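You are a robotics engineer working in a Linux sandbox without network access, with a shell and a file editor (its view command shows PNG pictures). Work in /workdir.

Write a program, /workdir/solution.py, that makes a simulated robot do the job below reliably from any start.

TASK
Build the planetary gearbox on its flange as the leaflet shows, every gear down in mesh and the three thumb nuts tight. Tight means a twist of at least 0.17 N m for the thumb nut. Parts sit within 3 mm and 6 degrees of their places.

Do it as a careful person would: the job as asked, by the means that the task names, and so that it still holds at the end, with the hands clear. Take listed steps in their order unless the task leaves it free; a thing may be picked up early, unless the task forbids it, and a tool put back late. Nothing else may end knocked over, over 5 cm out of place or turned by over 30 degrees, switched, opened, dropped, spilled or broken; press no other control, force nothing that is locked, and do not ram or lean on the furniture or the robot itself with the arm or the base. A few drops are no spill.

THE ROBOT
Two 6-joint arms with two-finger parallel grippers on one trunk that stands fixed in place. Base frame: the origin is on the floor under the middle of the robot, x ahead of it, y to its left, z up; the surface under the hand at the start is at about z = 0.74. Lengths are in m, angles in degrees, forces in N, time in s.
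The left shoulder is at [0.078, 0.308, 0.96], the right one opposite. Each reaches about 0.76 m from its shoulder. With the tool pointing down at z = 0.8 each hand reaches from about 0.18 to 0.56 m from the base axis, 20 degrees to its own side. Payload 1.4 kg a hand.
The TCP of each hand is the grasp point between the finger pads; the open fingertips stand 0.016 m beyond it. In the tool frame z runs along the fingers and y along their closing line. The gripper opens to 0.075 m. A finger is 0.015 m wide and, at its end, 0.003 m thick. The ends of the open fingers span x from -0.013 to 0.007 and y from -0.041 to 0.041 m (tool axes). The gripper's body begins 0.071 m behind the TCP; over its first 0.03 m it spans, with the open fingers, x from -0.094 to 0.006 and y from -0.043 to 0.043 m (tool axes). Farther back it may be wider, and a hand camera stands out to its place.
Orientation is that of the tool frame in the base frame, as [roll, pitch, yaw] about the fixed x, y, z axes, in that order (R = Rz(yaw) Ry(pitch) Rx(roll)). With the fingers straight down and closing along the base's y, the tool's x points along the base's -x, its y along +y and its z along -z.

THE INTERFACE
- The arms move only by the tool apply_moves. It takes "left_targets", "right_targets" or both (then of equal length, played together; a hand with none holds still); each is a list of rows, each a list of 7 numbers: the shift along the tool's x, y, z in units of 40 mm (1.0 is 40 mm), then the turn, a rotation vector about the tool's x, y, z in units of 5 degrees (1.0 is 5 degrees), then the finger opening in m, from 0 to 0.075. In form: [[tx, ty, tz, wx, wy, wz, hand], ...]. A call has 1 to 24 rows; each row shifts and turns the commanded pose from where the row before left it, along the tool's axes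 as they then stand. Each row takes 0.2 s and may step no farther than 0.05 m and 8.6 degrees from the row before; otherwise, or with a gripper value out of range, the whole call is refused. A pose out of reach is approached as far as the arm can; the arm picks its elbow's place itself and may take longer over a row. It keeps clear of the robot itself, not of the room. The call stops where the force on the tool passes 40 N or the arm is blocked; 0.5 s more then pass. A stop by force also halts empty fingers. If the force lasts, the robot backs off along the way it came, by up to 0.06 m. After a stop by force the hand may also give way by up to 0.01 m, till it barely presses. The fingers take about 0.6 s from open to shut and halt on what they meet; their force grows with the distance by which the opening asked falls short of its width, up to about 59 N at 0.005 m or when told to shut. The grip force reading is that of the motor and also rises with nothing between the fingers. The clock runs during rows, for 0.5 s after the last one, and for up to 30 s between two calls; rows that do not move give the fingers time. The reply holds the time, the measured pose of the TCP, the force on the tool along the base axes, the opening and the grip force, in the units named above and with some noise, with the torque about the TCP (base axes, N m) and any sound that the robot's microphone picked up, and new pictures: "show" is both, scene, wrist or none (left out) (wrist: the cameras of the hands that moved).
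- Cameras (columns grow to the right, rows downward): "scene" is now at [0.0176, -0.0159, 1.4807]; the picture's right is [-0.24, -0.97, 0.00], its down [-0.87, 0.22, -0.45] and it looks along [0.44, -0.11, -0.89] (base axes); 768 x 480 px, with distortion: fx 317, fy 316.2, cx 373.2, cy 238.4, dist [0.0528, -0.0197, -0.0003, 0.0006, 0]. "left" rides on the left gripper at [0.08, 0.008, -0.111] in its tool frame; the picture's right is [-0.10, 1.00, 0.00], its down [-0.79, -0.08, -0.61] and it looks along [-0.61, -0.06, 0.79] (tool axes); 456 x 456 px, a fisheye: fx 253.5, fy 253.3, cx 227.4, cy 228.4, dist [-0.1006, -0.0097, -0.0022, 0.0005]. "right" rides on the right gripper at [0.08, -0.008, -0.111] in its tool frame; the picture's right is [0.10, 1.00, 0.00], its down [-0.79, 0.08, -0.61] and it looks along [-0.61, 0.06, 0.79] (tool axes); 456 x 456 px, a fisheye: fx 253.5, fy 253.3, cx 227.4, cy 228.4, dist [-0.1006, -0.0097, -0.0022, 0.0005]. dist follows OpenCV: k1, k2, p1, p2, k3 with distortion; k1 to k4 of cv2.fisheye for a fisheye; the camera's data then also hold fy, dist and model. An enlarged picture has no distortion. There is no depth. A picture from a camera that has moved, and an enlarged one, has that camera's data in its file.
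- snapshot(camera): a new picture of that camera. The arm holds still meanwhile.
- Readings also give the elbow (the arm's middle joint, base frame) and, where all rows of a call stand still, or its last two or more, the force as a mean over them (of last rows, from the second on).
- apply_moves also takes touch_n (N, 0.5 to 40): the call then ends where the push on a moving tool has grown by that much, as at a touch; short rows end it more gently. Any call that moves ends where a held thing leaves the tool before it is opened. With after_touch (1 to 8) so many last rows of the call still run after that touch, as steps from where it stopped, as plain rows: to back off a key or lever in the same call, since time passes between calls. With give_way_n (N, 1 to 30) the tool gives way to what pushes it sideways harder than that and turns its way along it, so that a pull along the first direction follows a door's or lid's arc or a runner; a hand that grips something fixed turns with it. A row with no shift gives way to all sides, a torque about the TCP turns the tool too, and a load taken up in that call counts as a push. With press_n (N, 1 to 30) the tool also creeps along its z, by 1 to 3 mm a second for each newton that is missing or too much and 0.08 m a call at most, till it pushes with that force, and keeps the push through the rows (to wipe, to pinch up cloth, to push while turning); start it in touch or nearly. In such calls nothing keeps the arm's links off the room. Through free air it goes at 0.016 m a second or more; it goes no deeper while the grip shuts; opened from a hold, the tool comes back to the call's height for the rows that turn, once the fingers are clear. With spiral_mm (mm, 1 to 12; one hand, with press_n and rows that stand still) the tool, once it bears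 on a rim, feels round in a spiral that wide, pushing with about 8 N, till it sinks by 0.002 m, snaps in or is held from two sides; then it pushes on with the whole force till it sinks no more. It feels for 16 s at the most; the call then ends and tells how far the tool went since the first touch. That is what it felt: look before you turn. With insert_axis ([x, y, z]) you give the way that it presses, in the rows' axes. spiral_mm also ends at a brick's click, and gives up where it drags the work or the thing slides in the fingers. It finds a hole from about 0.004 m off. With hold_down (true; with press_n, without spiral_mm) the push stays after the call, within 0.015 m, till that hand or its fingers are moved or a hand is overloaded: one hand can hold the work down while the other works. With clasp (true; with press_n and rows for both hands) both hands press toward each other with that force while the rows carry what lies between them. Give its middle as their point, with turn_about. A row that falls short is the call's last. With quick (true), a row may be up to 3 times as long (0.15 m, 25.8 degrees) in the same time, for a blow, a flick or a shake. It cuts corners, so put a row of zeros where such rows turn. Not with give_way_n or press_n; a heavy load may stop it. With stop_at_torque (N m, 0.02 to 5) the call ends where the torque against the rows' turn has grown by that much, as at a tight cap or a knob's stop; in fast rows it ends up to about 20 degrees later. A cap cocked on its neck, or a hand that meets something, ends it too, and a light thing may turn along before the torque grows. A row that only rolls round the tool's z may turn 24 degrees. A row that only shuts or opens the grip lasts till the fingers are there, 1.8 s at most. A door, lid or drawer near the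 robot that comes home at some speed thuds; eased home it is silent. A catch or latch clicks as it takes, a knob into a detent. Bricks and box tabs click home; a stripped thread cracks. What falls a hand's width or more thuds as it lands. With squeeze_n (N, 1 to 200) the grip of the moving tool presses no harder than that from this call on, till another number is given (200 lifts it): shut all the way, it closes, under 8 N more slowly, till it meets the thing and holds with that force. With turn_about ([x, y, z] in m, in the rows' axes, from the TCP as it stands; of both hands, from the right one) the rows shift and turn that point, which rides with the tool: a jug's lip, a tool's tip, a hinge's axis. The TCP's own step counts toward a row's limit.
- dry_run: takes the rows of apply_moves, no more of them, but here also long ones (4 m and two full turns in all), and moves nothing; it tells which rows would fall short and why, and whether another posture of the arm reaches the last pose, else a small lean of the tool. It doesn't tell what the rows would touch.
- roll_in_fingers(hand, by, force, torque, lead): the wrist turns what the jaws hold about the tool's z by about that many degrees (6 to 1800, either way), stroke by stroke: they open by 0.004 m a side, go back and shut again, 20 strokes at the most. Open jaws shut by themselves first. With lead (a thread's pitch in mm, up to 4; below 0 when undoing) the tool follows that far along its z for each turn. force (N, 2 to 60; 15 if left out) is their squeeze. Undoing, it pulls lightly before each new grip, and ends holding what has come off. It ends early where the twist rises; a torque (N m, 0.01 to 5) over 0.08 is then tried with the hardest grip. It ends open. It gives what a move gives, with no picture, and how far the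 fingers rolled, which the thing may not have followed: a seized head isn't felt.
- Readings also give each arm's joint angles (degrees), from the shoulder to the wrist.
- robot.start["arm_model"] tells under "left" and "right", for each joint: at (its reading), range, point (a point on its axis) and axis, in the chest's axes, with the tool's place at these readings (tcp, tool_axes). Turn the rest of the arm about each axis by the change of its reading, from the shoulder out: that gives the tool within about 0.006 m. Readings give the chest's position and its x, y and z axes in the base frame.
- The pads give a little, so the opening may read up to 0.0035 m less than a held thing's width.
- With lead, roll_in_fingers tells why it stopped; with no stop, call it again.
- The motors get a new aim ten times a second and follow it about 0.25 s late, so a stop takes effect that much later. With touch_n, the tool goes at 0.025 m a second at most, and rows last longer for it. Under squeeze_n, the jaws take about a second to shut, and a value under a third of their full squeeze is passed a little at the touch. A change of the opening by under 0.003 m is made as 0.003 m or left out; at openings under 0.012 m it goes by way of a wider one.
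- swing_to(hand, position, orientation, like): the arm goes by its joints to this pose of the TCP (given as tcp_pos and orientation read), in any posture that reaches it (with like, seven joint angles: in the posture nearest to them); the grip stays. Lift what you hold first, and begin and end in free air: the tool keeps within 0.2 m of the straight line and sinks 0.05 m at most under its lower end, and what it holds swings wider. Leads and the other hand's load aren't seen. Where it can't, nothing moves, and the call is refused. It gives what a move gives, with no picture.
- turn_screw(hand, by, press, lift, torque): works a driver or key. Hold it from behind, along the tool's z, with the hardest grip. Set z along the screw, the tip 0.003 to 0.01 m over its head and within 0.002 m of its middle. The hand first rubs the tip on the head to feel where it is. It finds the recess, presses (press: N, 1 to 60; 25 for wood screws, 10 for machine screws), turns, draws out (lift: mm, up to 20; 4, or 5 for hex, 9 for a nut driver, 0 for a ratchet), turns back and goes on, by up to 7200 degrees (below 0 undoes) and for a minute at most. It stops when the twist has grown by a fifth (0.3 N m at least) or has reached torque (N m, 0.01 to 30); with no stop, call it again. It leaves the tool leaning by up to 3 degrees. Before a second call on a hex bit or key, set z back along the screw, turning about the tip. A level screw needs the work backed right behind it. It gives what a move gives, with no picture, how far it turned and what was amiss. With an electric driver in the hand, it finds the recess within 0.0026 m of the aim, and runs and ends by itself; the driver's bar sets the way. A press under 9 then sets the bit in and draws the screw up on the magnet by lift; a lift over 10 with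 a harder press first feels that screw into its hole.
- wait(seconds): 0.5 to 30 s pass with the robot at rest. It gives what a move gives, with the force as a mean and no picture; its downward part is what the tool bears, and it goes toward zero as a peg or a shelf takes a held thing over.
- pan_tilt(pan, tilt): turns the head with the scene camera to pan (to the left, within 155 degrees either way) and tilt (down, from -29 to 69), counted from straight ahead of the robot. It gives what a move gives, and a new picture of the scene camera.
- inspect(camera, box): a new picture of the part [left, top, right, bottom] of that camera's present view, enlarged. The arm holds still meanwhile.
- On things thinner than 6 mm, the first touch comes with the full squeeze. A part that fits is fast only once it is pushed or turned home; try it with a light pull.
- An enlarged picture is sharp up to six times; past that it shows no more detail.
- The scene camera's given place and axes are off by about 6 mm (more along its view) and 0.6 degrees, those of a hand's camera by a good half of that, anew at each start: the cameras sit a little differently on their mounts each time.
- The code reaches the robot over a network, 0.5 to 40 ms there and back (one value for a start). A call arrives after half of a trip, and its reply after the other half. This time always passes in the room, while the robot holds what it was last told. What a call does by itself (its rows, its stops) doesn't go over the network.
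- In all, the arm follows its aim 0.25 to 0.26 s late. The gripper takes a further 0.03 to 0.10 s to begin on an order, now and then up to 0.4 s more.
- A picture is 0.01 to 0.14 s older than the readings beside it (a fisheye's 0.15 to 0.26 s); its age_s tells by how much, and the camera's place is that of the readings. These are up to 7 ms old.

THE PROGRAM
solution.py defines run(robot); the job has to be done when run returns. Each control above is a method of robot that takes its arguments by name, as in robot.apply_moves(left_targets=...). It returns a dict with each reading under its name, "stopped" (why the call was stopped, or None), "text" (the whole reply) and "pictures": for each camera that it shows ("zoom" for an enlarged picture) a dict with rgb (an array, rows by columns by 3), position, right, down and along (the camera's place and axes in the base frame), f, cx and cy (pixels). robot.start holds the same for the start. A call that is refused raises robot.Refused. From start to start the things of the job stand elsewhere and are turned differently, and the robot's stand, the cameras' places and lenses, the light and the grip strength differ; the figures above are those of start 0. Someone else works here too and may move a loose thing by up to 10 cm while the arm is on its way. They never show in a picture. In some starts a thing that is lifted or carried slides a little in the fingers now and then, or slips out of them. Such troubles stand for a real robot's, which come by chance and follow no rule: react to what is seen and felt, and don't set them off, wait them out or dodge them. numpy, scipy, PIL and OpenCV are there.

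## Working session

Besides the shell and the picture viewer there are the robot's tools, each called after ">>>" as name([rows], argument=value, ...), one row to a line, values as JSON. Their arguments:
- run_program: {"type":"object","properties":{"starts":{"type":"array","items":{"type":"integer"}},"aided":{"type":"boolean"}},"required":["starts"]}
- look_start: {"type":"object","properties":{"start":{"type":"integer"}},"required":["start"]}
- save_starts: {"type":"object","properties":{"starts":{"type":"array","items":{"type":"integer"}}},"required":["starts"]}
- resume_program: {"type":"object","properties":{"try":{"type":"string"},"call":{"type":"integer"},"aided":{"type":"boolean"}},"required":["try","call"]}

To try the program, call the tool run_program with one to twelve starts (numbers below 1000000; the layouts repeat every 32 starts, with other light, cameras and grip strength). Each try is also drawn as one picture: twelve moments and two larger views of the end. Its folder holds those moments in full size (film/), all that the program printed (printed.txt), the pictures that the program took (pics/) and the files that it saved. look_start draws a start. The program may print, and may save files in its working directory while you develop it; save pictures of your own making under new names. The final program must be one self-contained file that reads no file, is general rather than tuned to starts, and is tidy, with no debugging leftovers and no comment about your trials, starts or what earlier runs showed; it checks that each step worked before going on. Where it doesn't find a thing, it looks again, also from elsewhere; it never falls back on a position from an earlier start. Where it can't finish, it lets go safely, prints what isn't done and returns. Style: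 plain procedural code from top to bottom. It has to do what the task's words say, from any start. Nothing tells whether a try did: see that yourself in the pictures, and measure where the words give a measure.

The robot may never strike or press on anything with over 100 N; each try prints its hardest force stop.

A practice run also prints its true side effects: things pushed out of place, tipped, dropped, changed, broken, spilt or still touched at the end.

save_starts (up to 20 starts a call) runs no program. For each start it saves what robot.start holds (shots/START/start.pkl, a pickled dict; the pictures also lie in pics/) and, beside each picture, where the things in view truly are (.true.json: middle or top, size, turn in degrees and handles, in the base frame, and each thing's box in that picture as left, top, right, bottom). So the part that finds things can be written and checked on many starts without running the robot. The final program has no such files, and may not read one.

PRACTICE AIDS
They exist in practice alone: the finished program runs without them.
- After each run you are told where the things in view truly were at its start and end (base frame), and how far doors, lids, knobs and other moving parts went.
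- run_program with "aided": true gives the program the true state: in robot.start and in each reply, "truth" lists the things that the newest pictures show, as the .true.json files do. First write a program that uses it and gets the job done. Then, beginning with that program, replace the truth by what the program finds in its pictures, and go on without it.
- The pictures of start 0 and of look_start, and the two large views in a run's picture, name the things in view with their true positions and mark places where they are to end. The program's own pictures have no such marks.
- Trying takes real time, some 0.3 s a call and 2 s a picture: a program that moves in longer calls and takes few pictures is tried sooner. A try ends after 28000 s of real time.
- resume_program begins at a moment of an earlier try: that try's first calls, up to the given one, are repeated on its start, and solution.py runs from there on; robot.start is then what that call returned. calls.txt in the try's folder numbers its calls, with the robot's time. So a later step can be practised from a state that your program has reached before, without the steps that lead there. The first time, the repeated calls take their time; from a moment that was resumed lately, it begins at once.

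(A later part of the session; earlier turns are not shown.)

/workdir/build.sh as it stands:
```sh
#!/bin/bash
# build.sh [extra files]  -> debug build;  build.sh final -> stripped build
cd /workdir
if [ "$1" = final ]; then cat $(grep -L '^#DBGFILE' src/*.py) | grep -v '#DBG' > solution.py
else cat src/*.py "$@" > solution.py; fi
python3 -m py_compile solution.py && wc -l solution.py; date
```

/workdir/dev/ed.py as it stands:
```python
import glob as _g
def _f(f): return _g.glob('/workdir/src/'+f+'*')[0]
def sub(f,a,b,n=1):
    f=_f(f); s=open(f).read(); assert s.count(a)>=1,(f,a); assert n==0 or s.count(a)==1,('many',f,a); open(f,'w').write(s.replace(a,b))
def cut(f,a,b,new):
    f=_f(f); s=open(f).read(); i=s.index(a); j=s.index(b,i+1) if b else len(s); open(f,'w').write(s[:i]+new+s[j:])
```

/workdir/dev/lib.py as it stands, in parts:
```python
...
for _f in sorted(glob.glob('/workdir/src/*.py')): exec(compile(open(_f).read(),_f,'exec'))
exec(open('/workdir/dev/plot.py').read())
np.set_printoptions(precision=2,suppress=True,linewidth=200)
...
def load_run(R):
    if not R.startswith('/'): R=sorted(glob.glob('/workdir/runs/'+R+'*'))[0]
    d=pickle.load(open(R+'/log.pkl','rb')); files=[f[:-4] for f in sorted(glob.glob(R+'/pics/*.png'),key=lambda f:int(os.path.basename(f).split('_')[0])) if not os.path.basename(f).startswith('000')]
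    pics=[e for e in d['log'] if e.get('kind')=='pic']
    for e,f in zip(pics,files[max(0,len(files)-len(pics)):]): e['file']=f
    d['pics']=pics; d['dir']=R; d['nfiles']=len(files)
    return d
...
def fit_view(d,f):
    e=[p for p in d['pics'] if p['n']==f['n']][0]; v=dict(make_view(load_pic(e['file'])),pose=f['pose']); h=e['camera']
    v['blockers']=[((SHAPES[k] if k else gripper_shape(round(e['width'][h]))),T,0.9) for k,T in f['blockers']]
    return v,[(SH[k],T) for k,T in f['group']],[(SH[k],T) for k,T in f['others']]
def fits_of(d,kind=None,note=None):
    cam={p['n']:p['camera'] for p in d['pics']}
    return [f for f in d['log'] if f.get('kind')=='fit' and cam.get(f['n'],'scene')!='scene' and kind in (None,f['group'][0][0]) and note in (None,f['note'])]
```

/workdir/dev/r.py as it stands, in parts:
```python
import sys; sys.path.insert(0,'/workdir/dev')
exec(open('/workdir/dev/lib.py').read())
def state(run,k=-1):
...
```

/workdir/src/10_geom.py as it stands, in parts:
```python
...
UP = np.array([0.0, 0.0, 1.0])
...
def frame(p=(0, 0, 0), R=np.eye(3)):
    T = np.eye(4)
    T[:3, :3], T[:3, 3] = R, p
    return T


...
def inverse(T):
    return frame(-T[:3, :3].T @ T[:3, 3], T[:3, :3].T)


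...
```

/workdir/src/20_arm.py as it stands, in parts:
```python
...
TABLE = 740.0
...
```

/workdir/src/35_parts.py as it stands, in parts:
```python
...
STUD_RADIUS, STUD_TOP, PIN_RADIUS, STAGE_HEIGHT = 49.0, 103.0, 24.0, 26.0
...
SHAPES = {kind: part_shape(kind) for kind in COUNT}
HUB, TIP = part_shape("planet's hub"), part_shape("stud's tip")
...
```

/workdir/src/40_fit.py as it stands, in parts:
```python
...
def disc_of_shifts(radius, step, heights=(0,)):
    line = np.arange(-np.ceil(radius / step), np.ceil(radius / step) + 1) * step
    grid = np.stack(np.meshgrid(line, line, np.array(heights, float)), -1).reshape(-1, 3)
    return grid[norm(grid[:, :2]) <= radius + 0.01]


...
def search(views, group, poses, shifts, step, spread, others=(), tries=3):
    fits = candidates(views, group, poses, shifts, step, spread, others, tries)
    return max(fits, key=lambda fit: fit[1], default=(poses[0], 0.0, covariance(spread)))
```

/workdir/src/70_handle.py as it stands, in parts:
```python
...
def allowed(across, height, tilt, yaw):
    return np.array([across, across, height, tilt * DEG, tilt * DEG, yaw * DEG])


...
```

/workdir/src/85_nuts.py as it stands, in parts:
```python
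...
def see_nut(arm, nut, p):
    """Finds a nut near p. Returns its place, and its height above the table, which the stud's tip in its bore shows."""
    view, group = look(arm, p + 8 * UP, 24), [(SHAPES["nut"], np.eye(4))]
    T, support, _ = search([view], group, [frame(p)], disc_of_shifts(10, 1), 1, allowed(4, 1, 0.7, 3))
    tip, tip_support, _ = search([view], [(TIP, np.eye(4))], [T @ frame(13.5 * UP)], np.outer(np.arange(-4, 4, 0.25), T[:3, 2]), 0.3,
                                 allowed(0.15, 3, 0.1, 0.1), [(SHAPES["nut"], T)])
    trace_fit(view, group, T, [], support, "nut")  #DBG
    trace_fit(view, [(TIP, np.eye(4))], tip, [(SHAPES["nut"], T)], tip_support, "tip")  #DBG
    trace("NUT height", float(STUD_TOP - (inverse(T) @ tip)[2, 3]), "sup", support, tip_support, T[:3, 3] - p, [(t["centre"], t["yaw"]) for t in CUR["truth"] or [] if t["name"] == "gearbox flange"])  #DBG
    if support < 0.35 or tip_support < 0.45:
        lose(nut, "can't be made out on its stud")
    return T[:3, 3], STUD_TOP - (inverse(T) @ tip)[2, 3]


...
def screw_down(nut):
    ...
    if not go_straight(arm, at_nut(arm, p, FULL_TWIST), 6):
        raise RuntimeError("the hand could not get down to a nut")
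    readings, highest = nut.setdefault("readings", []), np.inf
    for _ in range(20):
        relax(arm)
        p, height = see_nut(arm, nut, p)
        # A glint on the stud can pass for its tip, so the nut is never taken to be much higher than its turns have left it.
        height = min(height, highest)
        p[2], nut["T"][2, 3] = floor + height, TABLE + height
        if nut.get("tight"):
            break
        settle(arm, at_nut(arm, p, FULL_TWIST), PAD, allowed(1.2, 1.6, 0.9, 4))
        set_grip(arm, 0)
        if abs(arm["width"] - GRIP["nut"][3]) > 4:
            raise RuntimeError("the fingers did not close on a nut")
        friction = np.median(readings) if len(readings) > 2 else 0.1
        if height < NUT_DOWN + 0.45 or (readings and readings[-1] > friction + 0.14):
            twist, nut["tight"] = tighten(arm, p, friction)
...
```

```bash
cd /workdir && cat > dev/t_nutz.py <<'E'
import sys,time; sys.path.insert(0,'/workdir/dev')
exec(open('/workdir/dev/lib.py').read())
group=[(SHAPES['nut'],np.eye(4))]
def tipfit(view,T):
    tip,s,_=search([view],[(TIP,np.eye(4))],[T@frame(13.5*UP)],np.outer(np.arange(-4,4,0.25),T[:3,2]),0.3,allowed(0.15,3,0.1,0.1),[(SHAPES['nut'],T)])
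    return STUD_TOP-(inverse(T)@tip)[2,3],s
for run,sel in [a.split(':') for a in sys.argv[1:]]:
    d=load_run(run.replace('/','_start')); fs=fits_of(d,note='nut')
    if sel.startswith('%'): fs=fs[::int(sel[1:])]
    else: lo,hi=map(int,sel.split('-')); fs=[f for f in fs if lo<=f['n']<=hi]
    for f in fs:
        view,_,_=fit_view(d,f); p=f['T'][:3,3]
        t=time.time()
        old=f['support']; h0=tipfit(view,f['T'])
        fits=[search([view],group,[frame(p+dz*UP)],disc_of_shifts(10,1),1,allowed(4,1,0.7,3)) for dz in (-6,-3,0,3,6,9)]
        T,s,_=max(fits,key=lambda x:x[1])
        print(run,f['n'],'old %.2f h %.2f/%.2f |'%(old,*h0),np.array([x[1] for x in fits]),T[:3,3]-p,'h %.2f/%.2f'%tipfit(view,T),'%.1fs'%(time.time()-t),flush=True)
E
(python3 dev/t_nutz.py 037/94:227-228 037/94:253-262 037/121:264-275 > /tmp/a.txt 2>&1 &); timeout 200 python3 dev/t_nutz.py 037/94:%8 037/34:%6 037/48:%6 037/87:%6 037/96:%6; cat /tmp/a.txt
```

```text
037/94 214 old 0.77 h 91.35/0.99 | [0.47 0.49 0.77 0.68 0.45 0.45] [-0.19  0.15  0.13] h 91.83/0.99 0.5s
037/94 222 old 0.77 h 87.98/0.83 | [0.46 0.56 0.76 0.67 0.45 0.45] [-0.11  0.09  0.08] h 88.24/0.83 0.4s
037/94 242 old 0.77 h 90.57/1.00 | [0.44 0.58 0.77 0.59 0.48 0.45] [-0.17  0.13  0.09] h 90.96/1.00 0.4s
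037/94 250 old 0.75 h 86.91/0.87 | [0.44 0.59 0.74 0.65 0.53 0.47] [-0.15  0.15 -0.03] h 87.18/0.89 0.4s
037/94 259 old 0.55 h 87.43/0.83 | [0.44 0.49 0.49 0.71 0.71 0.56] [ 3.09 -1.42  5.91] h 88.77/0.95 0.4s
037/34 202 old 0.78 h 91.57/1.00 | [0.51 0.56 0.78 0.67 0.47 0.43] [0.04 0.06 0.13] h 91.80/1.00 0.4s
037/34 208 old 0.76 h 89.02/0.89 | [0.48 0.57 0.76 0.65 0.56 0.45] [0.06 0.07 0.02] h 89.17/0.89 0.4s
037/34 215 old 0.74 h 92.02/1.00 | [0.48 0.67 0.75 0.54 0.48 0.42] [-0.03 -0.06  0.02] h 91.94/1.00 0.4s
037/34 221 old 0.79 h 88.64/0.91 | [0.45 0.61 0.79 0.6  0.49 0.43] [0.18 0.2  0.01] h 89.02/0.95 0.4s
037/34 228 old 0.72 h 91.49/0.87 | [0.49 0.53 0.69 0.7  0.58 0.47] [-0.57 -1.6   2.98] h 91.89/0.91 0.4s
037/34 234 old 0.76 h 88.35/0.87 | [0.54 0.54 0.74 0.72 0.6  0.49] [0.05 0.18 0.46] h 89.07/0.87 0.4s
037/48 231 old 0.74 h 92.02/0.94 | [0.47 0.65 0.78 0.59 0.51 0.54] [-0.03 -0.17  0.1 ] h 91.88/0.94 0.4s
037/48 237 old 0.73 h 88.37/0.91 | [0.45 0.61 0.76 0.59 0.5  0.48] [0.34 0.39 0.05] h 89.20/0.91 0.4s
037/48 244 old 0.75 h 91.50/0.92 | [0.54 0.64 0.76 0.68 0.5  0.5 ] [0.04 0.11 0.16] h 91.54/0.84 0.4s
037/48 250 old 0.76 h 88.68/0.91 | [0.52 0.64 0.77 0.63 0.53 0.51] [0.13 0.24 0.13] h 89.22/0.91 0.4s
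037/48 257 old 0.77 h 91.99/0.95 | [0.52 0.64 0.77 0.64 0.54 0.46] [-0.   -0.02  0.03] h 91.99/0.95 0.4s
037/48 263 old 0.80 h 88.75/0.90 | [0.54 0.61 0.8  0.62 0.53 0.5 ] [ 0.15  0.42 -0.27] h 89.25/0.85 0.4s
037/87 209 old 0.76 h 91.81/0.99 | [0.45 0.53 0.75 0.63 0.47 0.4 ] [0.02 0.04 0.01] h 91.89/0.99 0.4s
037/87 215 old 0.75 h 88.38/0.90 | [0.44 0.48 0.71 0.6  0.48 0.44] [0.27 0.29 0.21] h 89.16/0.90 0.5s
037/87 222 old 0.77 h 91.70/1.00 | [0.41 0.5  0.76 0.61 0.52 0.43] [0.02 0.02 0.19] h 91.93/1.00 0.5s
037/87 228 old 0.77 h 88.60/0.93 | [0.43 0.56 0.76 0.7  0.53 0.45] [0.08 0.11 0.27] h 89.07/0.92 0.5s
037/87 235 old 0.78 h 91.89/0.99 | [0.48 0.58 0.78 0.6  0.48 0.44] [0.01 0.01 0.04] h 91.94/0.99 0.5s
037/87 241 old 0.76 h 88.43/0.91 | [0.49 0.57 0.75 0.62 0.48 0.44] [0.18 0.41 0.13] h 89.20/0.95 0.4s
037/96 201 old 0.76 h 91.70/0.99 | [0.45 0.55 0.77 0.63 0.47 0.42] [-0.    0.13  0.02] h 91.83/0.99 0.4s
037/96 207 old 0.75 h 88.53/0.85 | [0.48 0.56 0.75 0.65 0.49 0.43] [-0.33  0.12  0.12] h 89.17/0.88 0.4s
037/96 214 old 0.74 h 91.67/1.00 | [0.43 0.62 0.76 0.6  0.49 0.48] [-0.16  0.18 -0.24] h 91.80/1.00 0.4s
037/96 220 old 0.76 h 88.47/0.88 | [0.44 0.53 0.75 0.65 0.5  0.49] [-0.2   0.18  0.07] h 88.98/0.89 0.4s
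037/96 227 old 0.78 h 91.40/1.00 | [0.43 0.65 0.78 0.59 0.44 0.43] [-0.05  0.02  0.38] h 91.85/1.00 0.4s
037/96 233 old 0.78 h 88.80/0.94 | [0.44 0.67 0.78 0.61 0.44 0.4 ] [-0.13  0.04  0.14] h 89.12/0.94 0.4s
037/94 227 old 0.52 h 87.56/0.42 | [0.43 0.44 0.47 0.47 0.64 0.73] [ 3.   -1.7   9.41] h 91.84/0.94 0.4s
037/94 228 old 0.53 h 87.96/0.32 | [0.41 0.45 0.52 0.47 0.66 0.71] [ 0.29 -0.1   9.17] h 91.43/1.00 0.4s
037/94 253 old 0.58 h 89.99/0.91 | [0.45 0.47 0.53 0.75 0.68 0.47] [ 1.05 -0.52  3.14] h 91.47/0.98 0.4s
037/94 254 old 0.53 h 89.56/0.88 | [0.49 0.48 0.52 0.69 0.69 0.48] [ 1.23 -0.26  3.1 ] h 90.93/0.98 0.4s
037/94 255 old 0.49 h 89.29/0.92 | [0.43 0.5  0.49 0.72 0.67 0.48] [ 1.55 -0.47  3.3 ] h 90.39/0.99 0.4s
037/94 256 old 0.55 h 88.70/0.67 | [0.43 0.52 0.51 0.67 0.68 0.56] [ 3.22 -1.15  6.  ] h 90.02/0.98 0.4s
037/94 257 old 0.53 h 88.75/0.80 | [0.46 0.52 0.55 0.74 0.64 0.47] [ 1.51 -0.79  3.13] h 89.60/0.91 0.4s
037/94 258 old 0.55 h 87.74/0.72 | [0.43 0.44 0.5  0.68 0.71 0.46] [ 3.06 -1.63  5.76] h 89.15/0.90 0.4s
037/94 259 old 0.55 h 87.43/0.83 | [0.44 0.49 0.49 0.71 0.71 0.56] [ 3.09 -1.42  5.91] h 88.77/0.95 0.4s
037/94 260 old 0.55 h 86.98/0.85 | [0.45 0.49 0.45 0.67 0.7  0.57] [ 3.12 -1.52  5.95] h 88.32/0.94 0.4s
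037/94 261 old 0.45 h 88.22/0.41 | [0.46 0.48 0.55 0.69 0.67 0.58] [-3.09  1.35  3.22] h 87.73/0.85 0.4s
037/121 264 old 0.49 h 90.39/0.93 | [0.38 0.45 0.5  0.74 0.69 0.42] [ 0.96 -0.79  3.17] h 91.79/0.97 0.4s
037/121 265 old 0.52 h 90.06/0.82 | [0.41 0.45 0.47 0.7  0.7  0.45] [ 2.1  -2.48  5.87] h 91.42/0.99 0.4s
037/121 266 old 0.49 h 89.74/0.87 | [0.36 0.44 0.48 0.7  0.69 0.46] [ 0.97 -1.07  3.14] h 90.91/0.99 0.4s
037/121 267 old 0.50 h 89.08/0.90 | [0.4  0.42 0.49 0.71 0.71 0.38] [ 0.95 -1.01  3.25] h 90.41/0.99 0.4s
037/121 268 old 0.51 h 88.85/0.88 | [0.41 0.5  0.51 0.7  0.71 0.38] [ 2.24 -2.42  5.79] h 90.04/0.99 0.4s
037/121 269 old 0.53 h 88.33/0.82 | [0.4  0.49 0.52 0.73 0.66 0.37] [ 1.07 -1.11  3.42] h 89.62/0.87 0.4s
037/121 270 old 0.50 h 91.63/0.67 | [0.43 0.5  0.57 0.74 0.68 0.48] [ 1.6  -1.11  3.33] h 88.92/0.84 0.5s
037/121 271 old 0.52 h 87.56/0.79 | [0.41 0.45 0.53 0.75 0.67 0.45] [ 1.19 -1.15  3.34] h 88.68/0.83 0.4s
037/121 272 old 0.51 h 91.45/0.70 | [0.43 0.47 0.53 0.74 0.62 0.46] [ 1.73 -0.75  3.24] h 88.13/0.76 0.4s
037/121 273 old 0.52 h 90.82/0.68 | [0.43 0.5  0.48 0.73 0.63 0.5 ] [ 1.   -0.93  3.15] h 87.48/0.74 0.5s
037/121 274 old 0.45 h 91.13/0.53 | [0.41 0.43 0.44 0.73 0.6  0.5 ] [ 0.99 -1.32  2.98] h 87.37/0.83 0.4s
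037/121 275 old 0.59 h 85.42/0.83 | [0.45 0.38 0.45 0.74 0.6  0.5 ] [-1.23  0.34  3.16] h 86.91/0.94 0.4s
```

```bash
cd /workdir && cp -r src old/src_run037 && python3 - <<'E'
exec(open('/workdir/dev/ed.py').read())
sub('85','''    T, support, _ = search([view], group, [frame(p)], disc_of_shifts(10, 1), 1, allowed(4, 1, 0.7, 3))
''','''    fits = [search([view], group, [frame(p + lift * UP)], disc_of_shifts(10, 1), 1, allowed(4, 1, 0.7, 3)) for lift in range(-6, 10, 3)]
    T, support, _ = max(fits, key=lambda fit: fit[1] - 0.012 * abs(fit[0][2, 3] - p[2]))
''')
sub('85','''        p[2], nut["T"][2, 3] = floor + height, TABLE + height
''','''        if abs(p[2] - height - floor) > 2:
            floor = p[2] - height
        p[2], nut["T"][2, 3] = floor + height, TABLE + height
''')
E
cat > dev/t_nutz2.py <<'E'
import sys,time; sys.path.insert(0,'/workdir/dev')
exec(open('/workdir/dev/lib.py').read())
trace=trace_fit=lambda *a:None
import re
for s in sys.argv[1:]:
    d=load_run('037_start'+s); fs=fits_of(d,note='nut'); out=[]
    logged={int(m[1]):float(m[2]) for m in re.finditer(r'p(\d+) NUT height (\S+)',open(d['dir']+'/log.txt').read())}
    for f in fs:
        view,_,_=fit_view(d,f); p=f['T'][:3,3].copy()
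        look=lambda *a:view
        def lose(t,w): raise RuntimeError(w)
        try: q,h=see_nut(None,None,p); out.append('%.1f%s'%(h,'' if abs(q[2]-p[2])<2 else '(%+.0f; was %.1f)'%(q[2]-p[2],logged[f['n']])))
        except RuntimeError as e: out.append('LOST')
    print(s,' '.join(out),flush=True)
E
(python3 dev/t_nutz2.py 94 121 34 37 41 48 > /tmp/a.txt 2>&1 &); python3 dev/t_nutz2.py 51 87 89 96 108 150; sleep 5; cat /tmp/a.txt
```

```text
51 91.9 91.4 90.9 90.5 89.9 89.5 89.2 88.6 88.1 87.7 87.3 87.1 91.8 91.4 90.9 90.4 90.0 89.6 89.0 88.4 88.1 87.6 87.2 86.8 91.9 91.3 90.8 90.4 90.1 89.5 89.1 88.5 88.1 87.8 87.1 86.8
87 91.9 91.4 90.9 90.5 90.0 89.5 89.2 88.4 88.1 87.8 87.1 86.9 91.9 91.4 90.9 90.5 90.0 89.5 89.1 88.5 88.1 87.7 87.1 86.9 91.9 91.4 90.9 90.5 90.1 89.5 89.2 88.5 88.2 87.7 87.2 86.9
89 91.9 91.3 91.0 90.3 90.2 89.5 89.1 88.6 88.1 87.7 87.2 87.0 92.0 91.5 90.9 90.5 90.0 89.6 89.2 88.7 88.2 87.8 87.2 87.0 91.9 91.4 91.0 90.5 90.1 89.6 89.2 88.7 88.1 87.9 87.1 87.1
96 91.8 91.4 90.8 90.5 89.9 89.6 89.2 88.5 88.2 87.9 87.2 86.9 91.8 91.3 91.0 90.5 90.0 89.6 89.0 88.5 88.1 87.7 87.2 87.0 91.9 91.4 90.9 90.5 90.0 89.6 89.1 88.8 88.1 88.0 87.1 87.1
108 91.9 91.4 90.9 90.5 90.1 89.6 89.1 88.6 88.2 87.8 87.2 87.1 91.9 91.5 91.0 90.6 90.1 89.6 89.2 88.6 88.2 87.8 87.2 87.0 91.9 91.3 91.0 90.6 90.0 89.6 89.1 88.6 88.2 87.8 87.3 86.9
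150 91.8 91.4 90.9 90.5 90.0 89.5 89.3 88.7 88.1 87.8 87.2 87.1 91.9 91.4 90.9 90.5 90.0 89.6 89.1 88.6 88.1 87.6 87.2 87.1 91.8 91.4 90.9 90.5 90.0 89.5 89.2 88.5 88.0 87.8 87.1 87.1
94 91.8 91.3 91.0 90.3 89.9 89.6 89.1 88.5 88.2 87.9 87.2 86.9 91.8(+9; was 87.7) 91.4(+9; was 88.0) 91.7 91.5 91.0 90.3 90.0 89.6 89.2 88.6 88.3 87.8 87.2 87.0 91.5(+3; was 91.2) 90.9(+3; was 90.6) 90.4(+3; was 90.1) 89.9(+3; was 89.3) 89.6(+3; was 89.1) 89.1(+6; was 88.5) 88.6(+3; was 88.0) 88.3(+6; was 87.4) 87.7(+3; was 88.2) 87.8 87.1 87.0
121 91.9 91.4 91.0 90.5 90.0 89.6 89.1 88.7 88.2 87.7 87.1 87.1 91.8(+3; was 91.3) 91.4(+3; was 90.7) 90.9(+3; was 90.2) 90.4(+3; was 89.7) 90.0(+3; was 89.3) 89.6(+3; was 88.8) 88.9(+3; was 92.0) 88.7(+3; was 88.3) 88.1(+3; was 92.0) 87.5(+3; was 87.5) 87.4(+3; was 91.3) 86.9(+3; was 86.8) 91.9 91.3 91.0 90.5 90.0 89.4 89.1 88.8 88.4 87.7 87.2 87.1
34 91.8 91.5 91.0 90.5 90.0 89.6 89.2 88.7 88.0 87.8 87.1 87.0 91.9 91.5 90.9 90.5 90.1 89.6 89.0 88.5 88.1 87.8 87.1 87.0 91.8 91.3 90.8 90.3 89.9 89.5(+3; was 89.5) 89.1 88.8(+3; was 88.5) 88.1 87.6 87.0 87.1(+3; was 86.9)
37 91.9 91.4 91.0 90.5 90.0 89.5 89.0 88.6 88.1 87.9 87.2 86.9 91.9 91.4 90.9 90.4 90.0 89.5 89.1 88.5 88.1 87.7 87.2 87.0 91.9 91.4 91.0 90.5 90.1 89.5 89.2 88.5 88.1 87.8 87.1 87.0
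41 91.9 91.5 91.0 90.5 90.1 89.6 89.1 88.7 88.1 87.8 87.1 87.2 92.0(+3; was 91.6) 91.5(+3; was 91.2) 91.0(+3; was 90.6) 90.4(+3; was 90.0) 89.9(+3; was 89.6) 89.6(+3; was 89.2) 88.9(+3; was 88.6) 88.6(+3; was 88.3) 87.8(+3; was 87.8) 92.0(+3; was 87.7) 87.2(+3; was 86.9) 87.0(+3; was 86.9) 91.9 91.3 91.0 90.5 90.1 89.6 89.2 88.7 88.2 88.0 87.2 87.0
48 91.9 91.4 90.9 90.5 90.0 89.6 89.2 88.8 88.0 87.9 87.1 87.1 91.5 91.3 91.0 90.6 90.0 89.6 89.2 88.8 88.2 87.9 87.2 87.1 92.0 91.4 90.9 90.5 90.2 89.5 89.3 88.7 88.2 87.8 87.2 87.1
```

```bash
cd /workdir && ./build.sh final && python3 dev/unused.py; grep -nE "trace|LOG|CUR|DBG|truth|pickle|open\(|SC\b" solution.py; grep -n "print" solution.py; grep -n "#" solution.py | cut -c1-210; awk 'length>160' solution.py | wc -l; awk 'length>150' solution.py | wc -l
```

```text
2496 solution.py
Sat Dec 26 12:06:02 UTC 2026
unused top ['run']
UNDEFINED top j
UNDEFINED top kind
UNDEFINED top s
UNDEFINED top x
UNDEFINED top z
UNDEFINED top y
  shadows hidden_by {'hidden'}
['Pixels per mm.', 'fisheye', 'maps', 'arm_model', '_finger_force', 'radial', 'rgb', ' ', "can't be got at", 'readings', 'chest position', '_width', '_moment', 'ij', 'no ', ' was found', 'build in the ', 'tighten a nut', '.', 'position', 'Not done: ', 'tcp', 'axis', '_joint angles', '_tcp_pos', '_targets', 'lying', 'range', 'point', '_orientation', ', ', 'tool_axes', 'down', 'along']
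987:    radius = max(radius, 2.5 * np.sqrt(np.trace(expected_spread(arm, thing["T"])[1][:2, :2])))
1091:def left_open(eye):
1238:    unexplained = {colour: cells * left_open(eye) for colour, cells in maps.items()}
2486:            print("Setback:", trouble)
2495:            print("Setback:", trouble)
2496:    print("Not done: " + ", ".join(left_to_do()) + "." if left_to_do() else "The gearbox is built and its nuts are tight.")
10:# ---------------------------------------------------------------- geometry (mm and radians)
80:# ---------------------------------------------------------------- the arms: where they are
88:# The share of a motor's lag behind its aim by which the link in turn lags behind the motor's reading.
90:# How far an aim must lead each joint to overcome its friction, upward and downward.
92:STIFFNESS = np.array([80, 80, 80, 8, 8, 8]) * 1000.0  # N mm per radian
93:# What each arm learns from its pictures: six joint offsets, five sags, a shift of its foot, and how the landmark that it looks at is off.
96:# Balls round the fingertips, the camera, the gripper's body and the wrist: their middles in the tool's frame and their radii.
230:# ---------------------------------------------------------------- the arms: moving them against their friction
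381:# ---------------------------------------------------------------- shapes: edges to look for, and solids that hide them
486:FINGER = np.array([  # height along the tool, back edge, front edge, inner face, outer face
507:# ---------------------------------------------------------------- the parts, each in a frame at the middle of its underside
632:# The turn after which a part looks the same again; round ones have none.
634:# The height of the middle of a part's widest piece, which looks the same upside down.
682:# ---------------------------------------------------------------- fitting shapes to the edges in pictures
746:        # A face seen edge on must not count many times over.
898:# ---------------------------------------------------------------- looking with a hand's camera
1013:# ---------------------------------------------------------------- surveying the table with the head's camera
1017:# For each kind: its colour, and the inner radius, outer radius and height of the patch that shows this colour from above.
1021:# The tilt at which a carrier rests when it has tipped over.
1072:    # Glare can make brass as white as steel.
1243:# ---------------------------------------------------------------- keeping clear, and choosing grips and places
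1246:# The gripper's body, the wrist and the camera on its stalk, as boxes in the tool's frame with some room round them.
1250:# For each kind: how far from its axis it is gripped, how high the fingertips are for building it in and for moving it, its width there.
1256:# How far from upright a part may be let go and still come to stand.
1375:        # For the utmost reach, the fingers hold by their very tips and turn a planet's teeth to suit them.
1563:# ---------------------------------------------------------------- taking, moving and putting down
1631:        # A ring's two faces can only be told apart from above.
1675:        # Far out, the shoulder's friction can hold the hand up by some millimetres.
1695:    # The pads draw the part to the middle between them and set it parallel to them.
1901:# ---------------------------------------------------------------- building the gearbox
1904:# The height of a part's underside above the table at home in the first stage (a nut's at the thread), and how deep it goes in.
2050:            # Pictures misjudge mostly the distance along the line of sight, and the height of the touch shows by how much.
2111:# ---------------------------------------------------------------- screwing the nuts down
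2115:TIGHT = 0.3  # N m
2173:        # A glint on the stud can pass for its tip, so the nut is never taken to be much higher than its turns have left it.
2206:# ---------------------------------------------------------------- looking for parts that have dropped or been moved
2340:    # The first searches take only what is plain to see.
2371:# ---------------------------------------------------------------- the job
2424:    # Parts that lie close to the flange are easier to get at before the gearbox stands over them.
2448:                # Even shut fingers have room for a stud between them, and would lift the flange by it.
1
1
```

```bash
cd /workdir && grep -v '#DBG' src/55_survey.py; grep -v '#DBG' src/35_parts.py
```

```text
# ---------------------------------------------------------------- surveying the table with the head's camera

CELL = 2.0
GRID = np.stack(np.meshgrid(np.arange(120, 1000, CELL), np.arange(-860, 860, CELL), [TABLE], indexing="ij"), -1)[:, :, 0]
# For each kind: its colour, and the inner radius, outer radius and height of the patch that shows this colour from above.
PATCH = {"flange": ("grey", 0, 60, 14), "cover": ("dull", 0, 45, 10), "ring": ("dull", 34, 47, 18), "blue": ("blue", 0, 26, 25),
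         "orange": ("warm", 0, 29, 21), "red": ("red", 0, 12, 11), "bush": ("metal", 0, 19, 13), "holder": ("warm", 0, 28, 12),
         "nut": ("metal", 0, 12, 9), "planet": ("metal", 0, 13, 12)}
# The tilt at which a carrier rests when it has tipped over.
TIPPED = {"blue": 44.0, "orange": 44.0}
scene = {"lift": 0.0, "edges": None, "bare": None, "spots": {}, "empty": []}


def from_above(view):
    """The log of a picture's colours laid out on the table's plane, and how far inside the picture each cell is."""
    pixels = project(view, GRID)
    size = np.array(view["image"].shape[1::-1])
    return np.log(sample(view["image"], pixels) + 4), np.minimum(pixels, size - 1 - pixels).min(-1)


def hue_of(colours):
    return colours[..., [0, 2]] - colours[..., 1:2]


def find_table(view):
    """The table's edges, as lines with outward normals."""
    colours, margin = from_above(view)
    colours = cv2.GaussianBlur(colours, (0, 0), 1.5)
    usual = np.median(colours[(np.abs(GRID[..., 0] - 480) < 120) & (np.abs(GRID[..., 1]) < 400) & (margin > 0)], axis=0)
    wood = (norm(hue_of(colours - usual)) < 0.11) & (colours[..., 1] > usual[1] - 0.5) & (margin > 0)
    _, labels, stats, _ = cv2.connectedComponentsWithStats(cv2.morphologyEx(wood.astype(np.uint8), cv2.MORPH_OPEN, np.ones((9, 9))))
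    scene["bare"] = labels == 1 + stats[1:, cv2.CC_STAT_AREA].argmax()
    scene["edges"] = ConvexHull(GRID[scene["bare"]][:, :2]).equations


def room_to_edge(p):
    return -(p[..., :2] @ scene["edges"][:, :2].T + scene["edges"][:, 2]).max(-1)


def colour_maps(views):
    """For each colour, how much each cell of the table looks like it, taken from the view that shows the cell best."""
    best, tints = np.zeros(GRID.shape[:2]), np.zeros(GRID.shape, np.float32)
    top = room_to_edge(GRID[::4, ::4]).repeat(4, 0).repeat(4, 1)[:GRID.shape[0], :GRID.shape[1]] > 3
    for rank, view in enumerate(views):
        colours, margin = from_above(view)
        valid = top & (margin > 0)
        if (valid & scene["bare"]).sum() < 500:
            continue
        wood = (valid & (norm(hue_of(colours) - np.median(hue_of(colours[valid & scene["bare"]]), axis=0)) < 0.09)).astype(np.float32)
        tint = colours - cv2.blur(colours * wood[..., None], (61, 61)) / (cv2.blur(wood, (61, 61))[..., None] + 1e-4)
        merit = np.where(valid, margin + 1 if rank else 0.5, 0)
        tints[merit > best], best = tint[merit > best], np.maximum(best, merit)
    (red, blue), light = np.moveaxis(hue_of(tints), -1, 0), tints[..., 1]
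    ramp = lambda x, low, high: np.clip((x - low) / (high - low), 0, 1)
    grey = ramp(blue - red, 0.14, 0.24) * ramp(blue, 0.06, 0.12) * ramp(blue - red, 0.85, 0.65)
    maps = {"grey": grey, "dull": grey * ramp(light, 0.35, 0.2), "blue": ramp(blue - red, 0.65, 0.85),
            "red": ramp(red, 0.3, 0.45) * ramp(light, -0.3, -0.5)}
    not_wood = np.maximum.reduce([ramp(-blue, 0.06, 0.16), ramp(light, 0.05, 0.15), ramp(-light, 0.3, 0.5)])
    maps["warm"] = not_wood * (1 - np.maximum.reduce(list(maps.values())))
    # Glare can make brass as white as steel.
    return dict(maps, metal=np.minimum(maps["warm"] + grey, 1))


def spots_for(kind, maps, eye):
    """The likeliest places of a kind's middle, best first."""
    colour, inner, outer, height = PATCH[kind]
    reach = int(outer / CELL) + 5
    radii = np.hypot(*np.mgrid[-reach:reach + 1, -reach:reach + 1]) * CELL
    patch, round_it = (radii >= inner) & (radii <= outer), ((radii > outer + 3) & (radii <= outer + 9)) | (radii < inner - 8)
    score = cv2.filter2D(maps[colour], -1, (patch / patch.sum() - 0.7 * round_it / round_it.sum()).astype(np.float32))
    spots = []
    while score.max() > 0.13 and len(spots) < COUNT[kind] + 14:
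        p = GRID[np.unravel_index(score.argmax(), score.shape)]
        score[norm(GRID[..., :2] - p[:2]) < outer + 8] = 0
        spots.append(p + (eye - p) * height / (eye[2] - TABLE) * [1, 1, 0])
    return spots


def left_open(eye):
    """Which cells of the table are not hidden from eye by the known things."""
    cells = np.ones(GRID.shape[:2], np.uint8)
    for thing in things:
        P = SHAPES[thing["kind"]]["skin"]
        P = apply(thing["T"], P[P[:, 2] < 25] if thing["kind"] == "flange" else P) - eye
        hull = cv2.convexHull(((eye + P * (TABLE - eye[2]) / P[:, 2:] - GRID[0, 0])[:, 1::-1] / CELL).astype(np.int32))
        cv2.fillConvexPoly(cells, hull, 0)
        cv2.polylines(cells, [hull], True, 0, 14 if thing["kind"] == "leaflet" else 4)
    return cells


def resting_pose(kind, p, R):
    """A part turned by R, with its middle over p and its lowest point on the table."""
    middle = R @ UP * HEIGHT[kind] / 2
    return frame((p[0] - middle[0], p[1] - middle[1], TABLE - (SHAPES[kind]["skin"] @ R.T)[:, 2].min()), R)


def lying_poses(kind, p, tilts, step):
    """A part at p with its axis tipped by each of the tilts, every way and turned every way, about step degrees apart."""
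    return [resting_pose(kind, p, turn((0, 0, way)) @ turn((0, tilt, 0)) @ turn((0, 0, spin))) for tilt in np.array(tilts) * DEG
            for way in np.linspace(0, 2 * np.pi, max(1, round(360 / step * np.sin(tilt))), endpoint=False)
            for spin in np.arange(0, PERIOD.get(kind, 1), 30 if kind in ("blue", "orange") and tilt % np.pi else 15) * DEG]


def best_view(views, p):
    """The enlarged view that has p most in its middle, or else the whole one."""
    margins = [min(*pixel, *(view["image"].shape[1::-1] - pixel)) for view in views[1:] for pixel in [project(view, p)]]
    return views[1 + int(np.argmax(margins))] if max(margins) > 25 else views[0]


def fit_from_head(views, group, poses, radius, tilting=0.6 * DEG, height=2.5):
    view, step = best_view(views, poses[0][:3, 3] + 15 * UP), 2.0
    others = [(SHAPES[thing["kind"]], thing["T"]) for thing in things if norm(thing["T"][:2, 3] - poses[0][:2, 3]) < 130
              and thing["where"] == "table" and thing["kind"] != group[0][0]["kind"]]
    spread = [radius, radius, height, tilting, tilting, 10 * DEG]
    T, support, _ = search([view], group, poses, disc_of_shifts(radius, step), step, spread, others, tries=2)
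    if height > 5:
        T, support = max((T, support), refine([view], group, T, T, [30, 30, 30, 2 * DEG, 2 * DEG, 10 * DEG], others, 3)[:2], key=lambda fit: fit[1])
    return T, support


def level(T):
    return upright(T[0, 3], T[1, 3], TABLE, yaw_of(T))


def on_leaflet(p):
    return any(x > -6 and abs(y) < 210 + 0.45 * x for leaflet in the("leaflet") for x, y, _ in [apply(inverse(leaflet["T"]), p)])


def taken(kind, p):
    """Whether a known thing stands where a part of this kind would have to be at p."""
    return on_leaflet(p) or any(norm((middle_of(thing) - p)[:2]) < 0.7 * (SIZE[thing["kind"]] + SIZE[kind])
                                for thing in things if thing["where"] == "table" and thing["kind"] != "leaflet")


def missing(kind):
    return COUNT[kind] - len(the(kind))


def false_leads(kind, T):
    """How often a part of this kind was believed to be at T, and then was not."""
    return min(2, sum(other == kind and norm((apply(T, UP * HEIGHT[kind] / 2) - p)[:2]) < 18 for other, p in scene["empty"]))


def find_flange(views, spots):
    """Looks for the flange, with what is built on it, first where it was."""
    known = the("flange")
    group = group_of(known[0]) if known else [(SHAPES["flange"], np.eye(4))]
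    starts = [(spun(thing["T"], 6 * DEG, 3 * DEG), 14) for thing in known]
    starts += [(spun(frame(p), 60 * DEG, 4 * DEG), 40 if stack() else 14) for p in spots if p[0] < 740][:6]
    for poses, radius in starts:
        T, support = fit_from_head(views, group, poses, radius, height=2.5 if known else 12)
        if support > (0.5 if stack() else 0.57):
            if known:
                was = known[0]["T"]
                move_thing(known[0], upright(*T[:2, 3], TABLE, yaw_of(was) + wrap(yaw_of(T) - yaw_of(was), 120 * DEG)))
                for nut in the("nut", "stack") if norm((T - was)[:2, 3]) > 25 else ():
                    nut["tight"] = False
            else:
                scene["lift"] += TABLE - T[2, 3]
                add_thing("flange", level(T))
            return True
    return False


def find_leaflet(view):
    behind = shifted(frame(the("flange")[0]["T"][:3, 3]), [150, 0, 0])
    T, support, _ = search([view], [(SHAPES["leaflet"], np.eye(4))], spun(behind, 20 * DEG, 1.5 * DEG), disc_of_shifts(140, 6), 6,
                           [20, 20, 3, DEG, DEG, 5 * DEG])
    add_thing("leaflet", level(T) if support > 0.35 else shifted(behind, [-40, 0, 0]))


def find_parts(views, kind, spots):
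    group, turning = [(SHAPES[kind], np.eye(4))], PERIOD.get(kind, 0) / 2 * DEG
    least = {"planet": 0.46, "nut": 0.72}.get(kind, 0.62)
    built = [(SHAPES[thing["kind"]], thing["T"]) for thing in the("flange") + stack()]
    spots = [p for p in spots if seen(views[0], p[None] + 9 * UP, built)[0]]
    for tilt in [0, TIPPED[kind]] if kind in TIPPED else [0]:
        fits = []
        for p in spots:
            if taken(kind, p) or sum(support > least + 0.15 for _, support in fits) >= missing(kind):
                continue
            if tilt == 0:
                T, support = fit_from_head(views, group, spun(frame(p), turning, 2.5 / SIZE[kind]), 22 if kind == "holder" else 11)
                fits.append((level(T), support))
            else:
                fits.append(fit_from_head(views, group, lying_poses(kind, p, [tilt], 10), 13, 4 * DEG))
        fits = [(T, support - 0.12 * false_leads(kind, T)) for T, support in fits]
        for T, support in sorted(fits, key=lambda fit: -fit[1]):
            if support > least and missing(kind) and not taken(kind, T[:3, 3]):
                add_thing(kind, T)


def head_view(picture):
    view = make_view(picture)
    return dict(view, pose=shifted(view["pose"], scene["lift"] * UP))


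def survey_views(robot, pan, tilt):
    """The whole picture of the table, then enlarged ones that together cover the part within reach."""
    reply = robot.pan_tilt(pan=pan, tilt=tilt)
    views = [head_view(reply["pictures"]["scene"])]
    if scene["edges"] is None:
        find_table(views[0])
    front = GRID[room_to_edge(GRID[:, GRID.shape[1] // 2]).clip(None, 0).argmax(), 0, 0]
    for ahead, sides in ((115, (-400, 0, 400)), (365, (-420, 0, 420))):
        for side in sides:
            reply = robot.inspect(camera="scene", box=zoom_box(views[0], np.array([front + ahead, side, TABLE]), 155, 40))
            views.append(head_view(reply["pictures"]["zoom"]))
    return views


def read_survey(views):
    """Finds the flange and the things that are missing, and notes where the rest may lie. Returns whether the flange was seen."""
    maps, eye = colour_maps(views), views[0]["pose"][:3, 3]
    if not find_flange(views, spots_for("flange", maps, eye)):
        return False
    if missing("leaflet"):
        for view in views:
            view["pose"] = shifted(view["given"], scene["lift"] * UP)
        find_table(views[0])
        find_leaflet(views[0])
        maps = colour_maps(views)
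    for kind in list(PATCH)[1:]:
        if missing(kind):
            find_parts(views, kind, spots_for(kind, maps, eye))
    unexplained = {colour: cells * left_open(eye) for colour, cells in maps.items()}
    scene["spots"] = {kind: spots_for(kind, unexplained, eye) for kind in COUNT if kind in PATCH and missing(kind)}
    return True


# ---------------------------------------------------------------- the parts, each in a frame at the middle of its underside

THIRDS = np.array([0, 120, 240]) * DEG
STUD_RADIUS, STUD_TOP, PIN_RADIUS, STAGE_HEIGHT = 49.0, 103.0, 24.0, 26.0


def add_disc(s, radius, low, high, bore=0.0):
    add_tube(s, radius, low, high, bore=bore)
    add_circle(s, radius, low)
    add_circle(s, radius, high)


def add_pin(s, radius, low, high, chamfer, at=(0, 0)):
    add_tube(s, radius, low, high - 1.3 * chamfer, at)
    add_tube(s, radius - chamfer, high - 1.3 * chamfer, high, at, wall=False)
    add_circle(s, radius - chamfer, high, at)
    add_circle(s, radius, low, at)
    s["bulk"].append((at[0], at[1], radius - chamfer, high - 1, high))


def add_gear(s, high, bore, lying):
    """Twelve teeth with pointed ends. A gear that lies shows their sides and both ends."""
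    add_tube(s, 9.7, 0, high, bore=bore, wall=False)
    s["bulk"].append((0, 0, 13.5, 0, high))
    flank = [(9.2, -1.65), (11, -1.65), (13.5, -0.4), (13.5, 0.4), (11, 1.65), (9.2, 1.65)]
    end = [(9.2, -0.8), (12.8, 0), (9.2, 0.8)]
    for a in np.arange(12) * 30 * DEG:
        T = upright(yaw=a)
        add_hull(s, apply(T, [(x, y, z) for x, y in flank for z in (2, high - 2)] + [(x, y, z) for x, y in end for z in (0, high)]))
        add_line(s, apply(T, [(13.55, 0, 3), (13.55, 0, high - 3)]), 1.0 if lying else 4.0)
        for z in (0, high) if lying else (high,):
            add_line(s, apply(T, [(9.9, -0.9, z), (13.4, 0, z), (9.9, 0.9, z)]))
            add_circle(s, 9.8, z, span=(a + 7 * DEG, a + 23 * DEG))


def add_lugged_wall(s, high, solid):
    s["walls"].append((0, 0, 44, 0, high))
    s["bulk"].append((0, 0, 44, 0, high))
    for a in THIRDS:
        at, T = polar(STUD_RADIUS, a), upright(yaw=a)
        for z in (0, high):
            add_circle(s, 8, z, at, (a - 80 * DEG, a + 80 * DEG))
            add_circle(s, 44, z, span=(a + 11.8 * DEG, a + 108.2 * DEG))
            for side in (1, -1):
                add_line(s, apply(T, [(50.4, side * 7.88, z), (43.1, side * 9, z)]))
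        add_circle(s, 2.82, high, at)
        s["bulk"].append((at[0], at[1], 8.5, 0, high))
        if solid:
            add_tube(s, 8, 0, high, at, bore=2.8)
            add_hull(s, apply(T, [(x, side * y, z) for x, y in ((43.1, 9), (46.2, 8)) for side in (1, -1) for z in (0, high)]))


def part_shape(kind, lying=False):
    s = dict(shape(), kind=kind)
    if kind == "flange":
        add_disc(s, 60, 0, 20, bore=14.9)
        add_tube(s, 15, 0, 9.8, bore=10, wall=False)
        for radius, z in ((15.2, 20), (10.05, 9.8)):
            add_circle(s, radius, z)
        for a in THIRDS:
            add_pin(s, 2.5, 20, STUD_TOP, 1.0, polar(STUD_RADIUS, a))
    if kind == "bush":
        add_disc(s, 18.9, 9.6, 17.6, bore=8.3)
        add_tube(s, 14.6, 0, 9.6, bore=8.3)
        add_circle(s, 9.55, 17.6)
        add_circle(s, 14.6, 0.8)
        add_circle(s, 8.3, 0)
    if kind in ("blue", "orange"):
        low = 22 if kind == "blue" else 16
        add_disc(s, 28.87, low, low + 8)
        for a in THIRDS:
            add_pin(s, 4, low + 8, low + 24, 1.45, polar(PIN_RADIUS, a))
    if kind == "blue":
        add_disc(s, 7.9, 1.5, 22) if lying else add_tube(s, 7.9, 0, 22)
    if kind == "orange":
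        add_gear(s, 16, 0, lying)
    if kind == "ring":
        add_lugged_wall(s, 26, True)
        add_tube(s, 44, 0, 26, bore=38.4, wall=False)
        add_tube(s, 43, 14, 24, bore=35.5, wall=False)
        s["bulk"].append((0, 0, 34.5, 14, 26))
        for a in np.arange(5, 360, 10) * DEG:
            add_line(s, apply(upright(yaw=a), [(38.2, -0.8, 26), (34.8, 0, 26), (38.2, 0.8, 26)]), 1.4)
            add_line(s, apply(upright(yaw=a), [(38.2, -0.8, 14), (34.8, 0, 14), (38.2, 0.8, 14)]), 3.0)
            add_circle(s, 38.35, 26, span=(a + 2.5 * DEG, a + 7.5 * DEG))
    if kind == "cover":
        add_lugged_wall(s, 15, False)
        add_disc(s, 13, 15, 27, bore=5.4)
        add_circle(s, 5.44, 27)
    if kind in ("planet", "planet's hub"):
        for radius, z in ((5.2, 18.1), (4.25, 17.05), (5.2, -0.1), (4.25, 0.95))[:4 if lying else 2]:
            add_circle(s, radius, z)
    if kind == "planet":
        add_gear(s, 18, 4.25, lying)
    if kind == "planet's hub":
        add_tube(s, 9.7, 0, 18, bore=4.25, wall=False)
        add_circle(s, 9.8, 18)
        s["bulk"].append((0, 0, 13.5, 0, 18))
    if kind == "red":
        add_gear(s, 18, 0, lying)
        add_pin(s, 4.95, 18, 48.1, 1.55)
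    if kind == "nut":
        add_disc(s, 11.8, 3.8, 12.8, bore=2.8)
        add_disc(s, 7.45, 0, 3.8)
        for z in (0, 12.8):
            add_circle(s, 2.8, z)
    if kind == "stud's tip":
        add_pin(s, 2.5, -5, 0, 1.0)
    if kind == "holder":
        corners = np.array([polar(20 * 2 ** 0.5, a * DEG) for a in range(45, 406, 90)])
        for scale, z in ((1, 0), (1, 27), (0.4, 27)):
            add_line(s, corners * scale + z * UP)
        for corner in corners[:4]:
            add_line(s, [corner, corner + 27 * UP])
            s["bulk"].append((corner[0] * 0.7, corner[1] * 0.7, 8, 0, 27))
        add_hull(s, np.vstack([corners, corners + 27 * UP]))
        s["bulk"].append((0, 0, 20, 0, 27))
    if kind == "leaflet":
        add_line(s, [(0, 210, 1), (0, -210, 1), (148.5, -210, 257), (148.5, 210, 257), (0, 210, 1)], 5.0)
        s["bulk"] += [(148.5 * (1 + side * share), y, 0, 257 * (1 - share), 257 * (1 - share))
                      for y in np.linspace(-210, 210, 36) for share in np.linspace(0, 1, 25) for side in (-1, 1) if side < 0 or abs(y) > 200]
    return dict(finished(s), lying=part_shape(kind, True) if kind in ("planet", "red", "blue", "orange") and not lying else None)


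COUNT = {"flange": 1, "bush": 1, "blue": 1, "orange": 1, "ring": 2, "planet": 6, "red": 1, "cover": 1, "nut": 3, "holder": 1, "leaflet": 1}
# The turn after which a part looks the same again; round ones have none.
PERIOD = {"flange": 120, "blue": 120, "orange": 120, "ring": 120, "cover": 120, "planet": 30, "red": 30, "holder": 90}
# The height of the middle of a part's widest piece, which looks the same upside down.
WAIST = {"bush": 13.6, "blue": 26, "orange": 20, "ring": 13, "planet": 9, "red": 9, "cover": 7.5, "nut": 8.3}
SHAPES = {kind: part_shape(kind) for kind in COUNT}
HUB, TIP = part_shape("planet's hub"), part_shape("stud's tip")
SIZE = {kind: norm(s["skin"][:, :2]).max() for kind, s in SHAPES.items()}
HEIGHT = {kind: s["skin"][:, 2].max() for kind, s in SHAPES.items()}
things = []


def add_thing(kind, T):
    things.append({"kind": kind, "T": T, "where": "table", "moves": 0})
    return things[-1]


def the(kind, where=None):
    return [thing for thing in things if thing["kind"] == kind and where in (None, thing["where"])]


def stack():
    return [thing for thing in things if thing["where"] == "stack"]


def middle_of(thing):
    return apply(thing["T"], UP * HEIGHT[thing["kind"]] / 2)


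def fixed_on(thing):
    return [member for member in stack() if thing["kind"] == "flange" and member["kind"] in ("bush", "ring", "cover")]


def group_of(thing):
    """A thing's shape, for the flange also those of what is fixed on it, each with its place in the thing's frame."""
    return [(SHAPES[member["kind"]], inverse(thing["T"]) @ member["T"]) for member in [thing] + fixed_on(thing)]


def move_thing(thing, T):
    for member in stack() if thing["kind"] == "flange" else []:
        member["T"] = T @ inverse(thing["T"]) @ member["T"]
    thing["T"] = T


def neighbours(thing):
    """The shapes and poses of what may hide a thing."""
    return [(SHAPES[other["kind"]], other["T"]) for other in things
            if other["where"] != "hand" and norm(other["T"][:2, 3] - thing["T"][:2, 3]) < 130
            and not any(other is own for own in [thing] + fixed_on(thing))]
```

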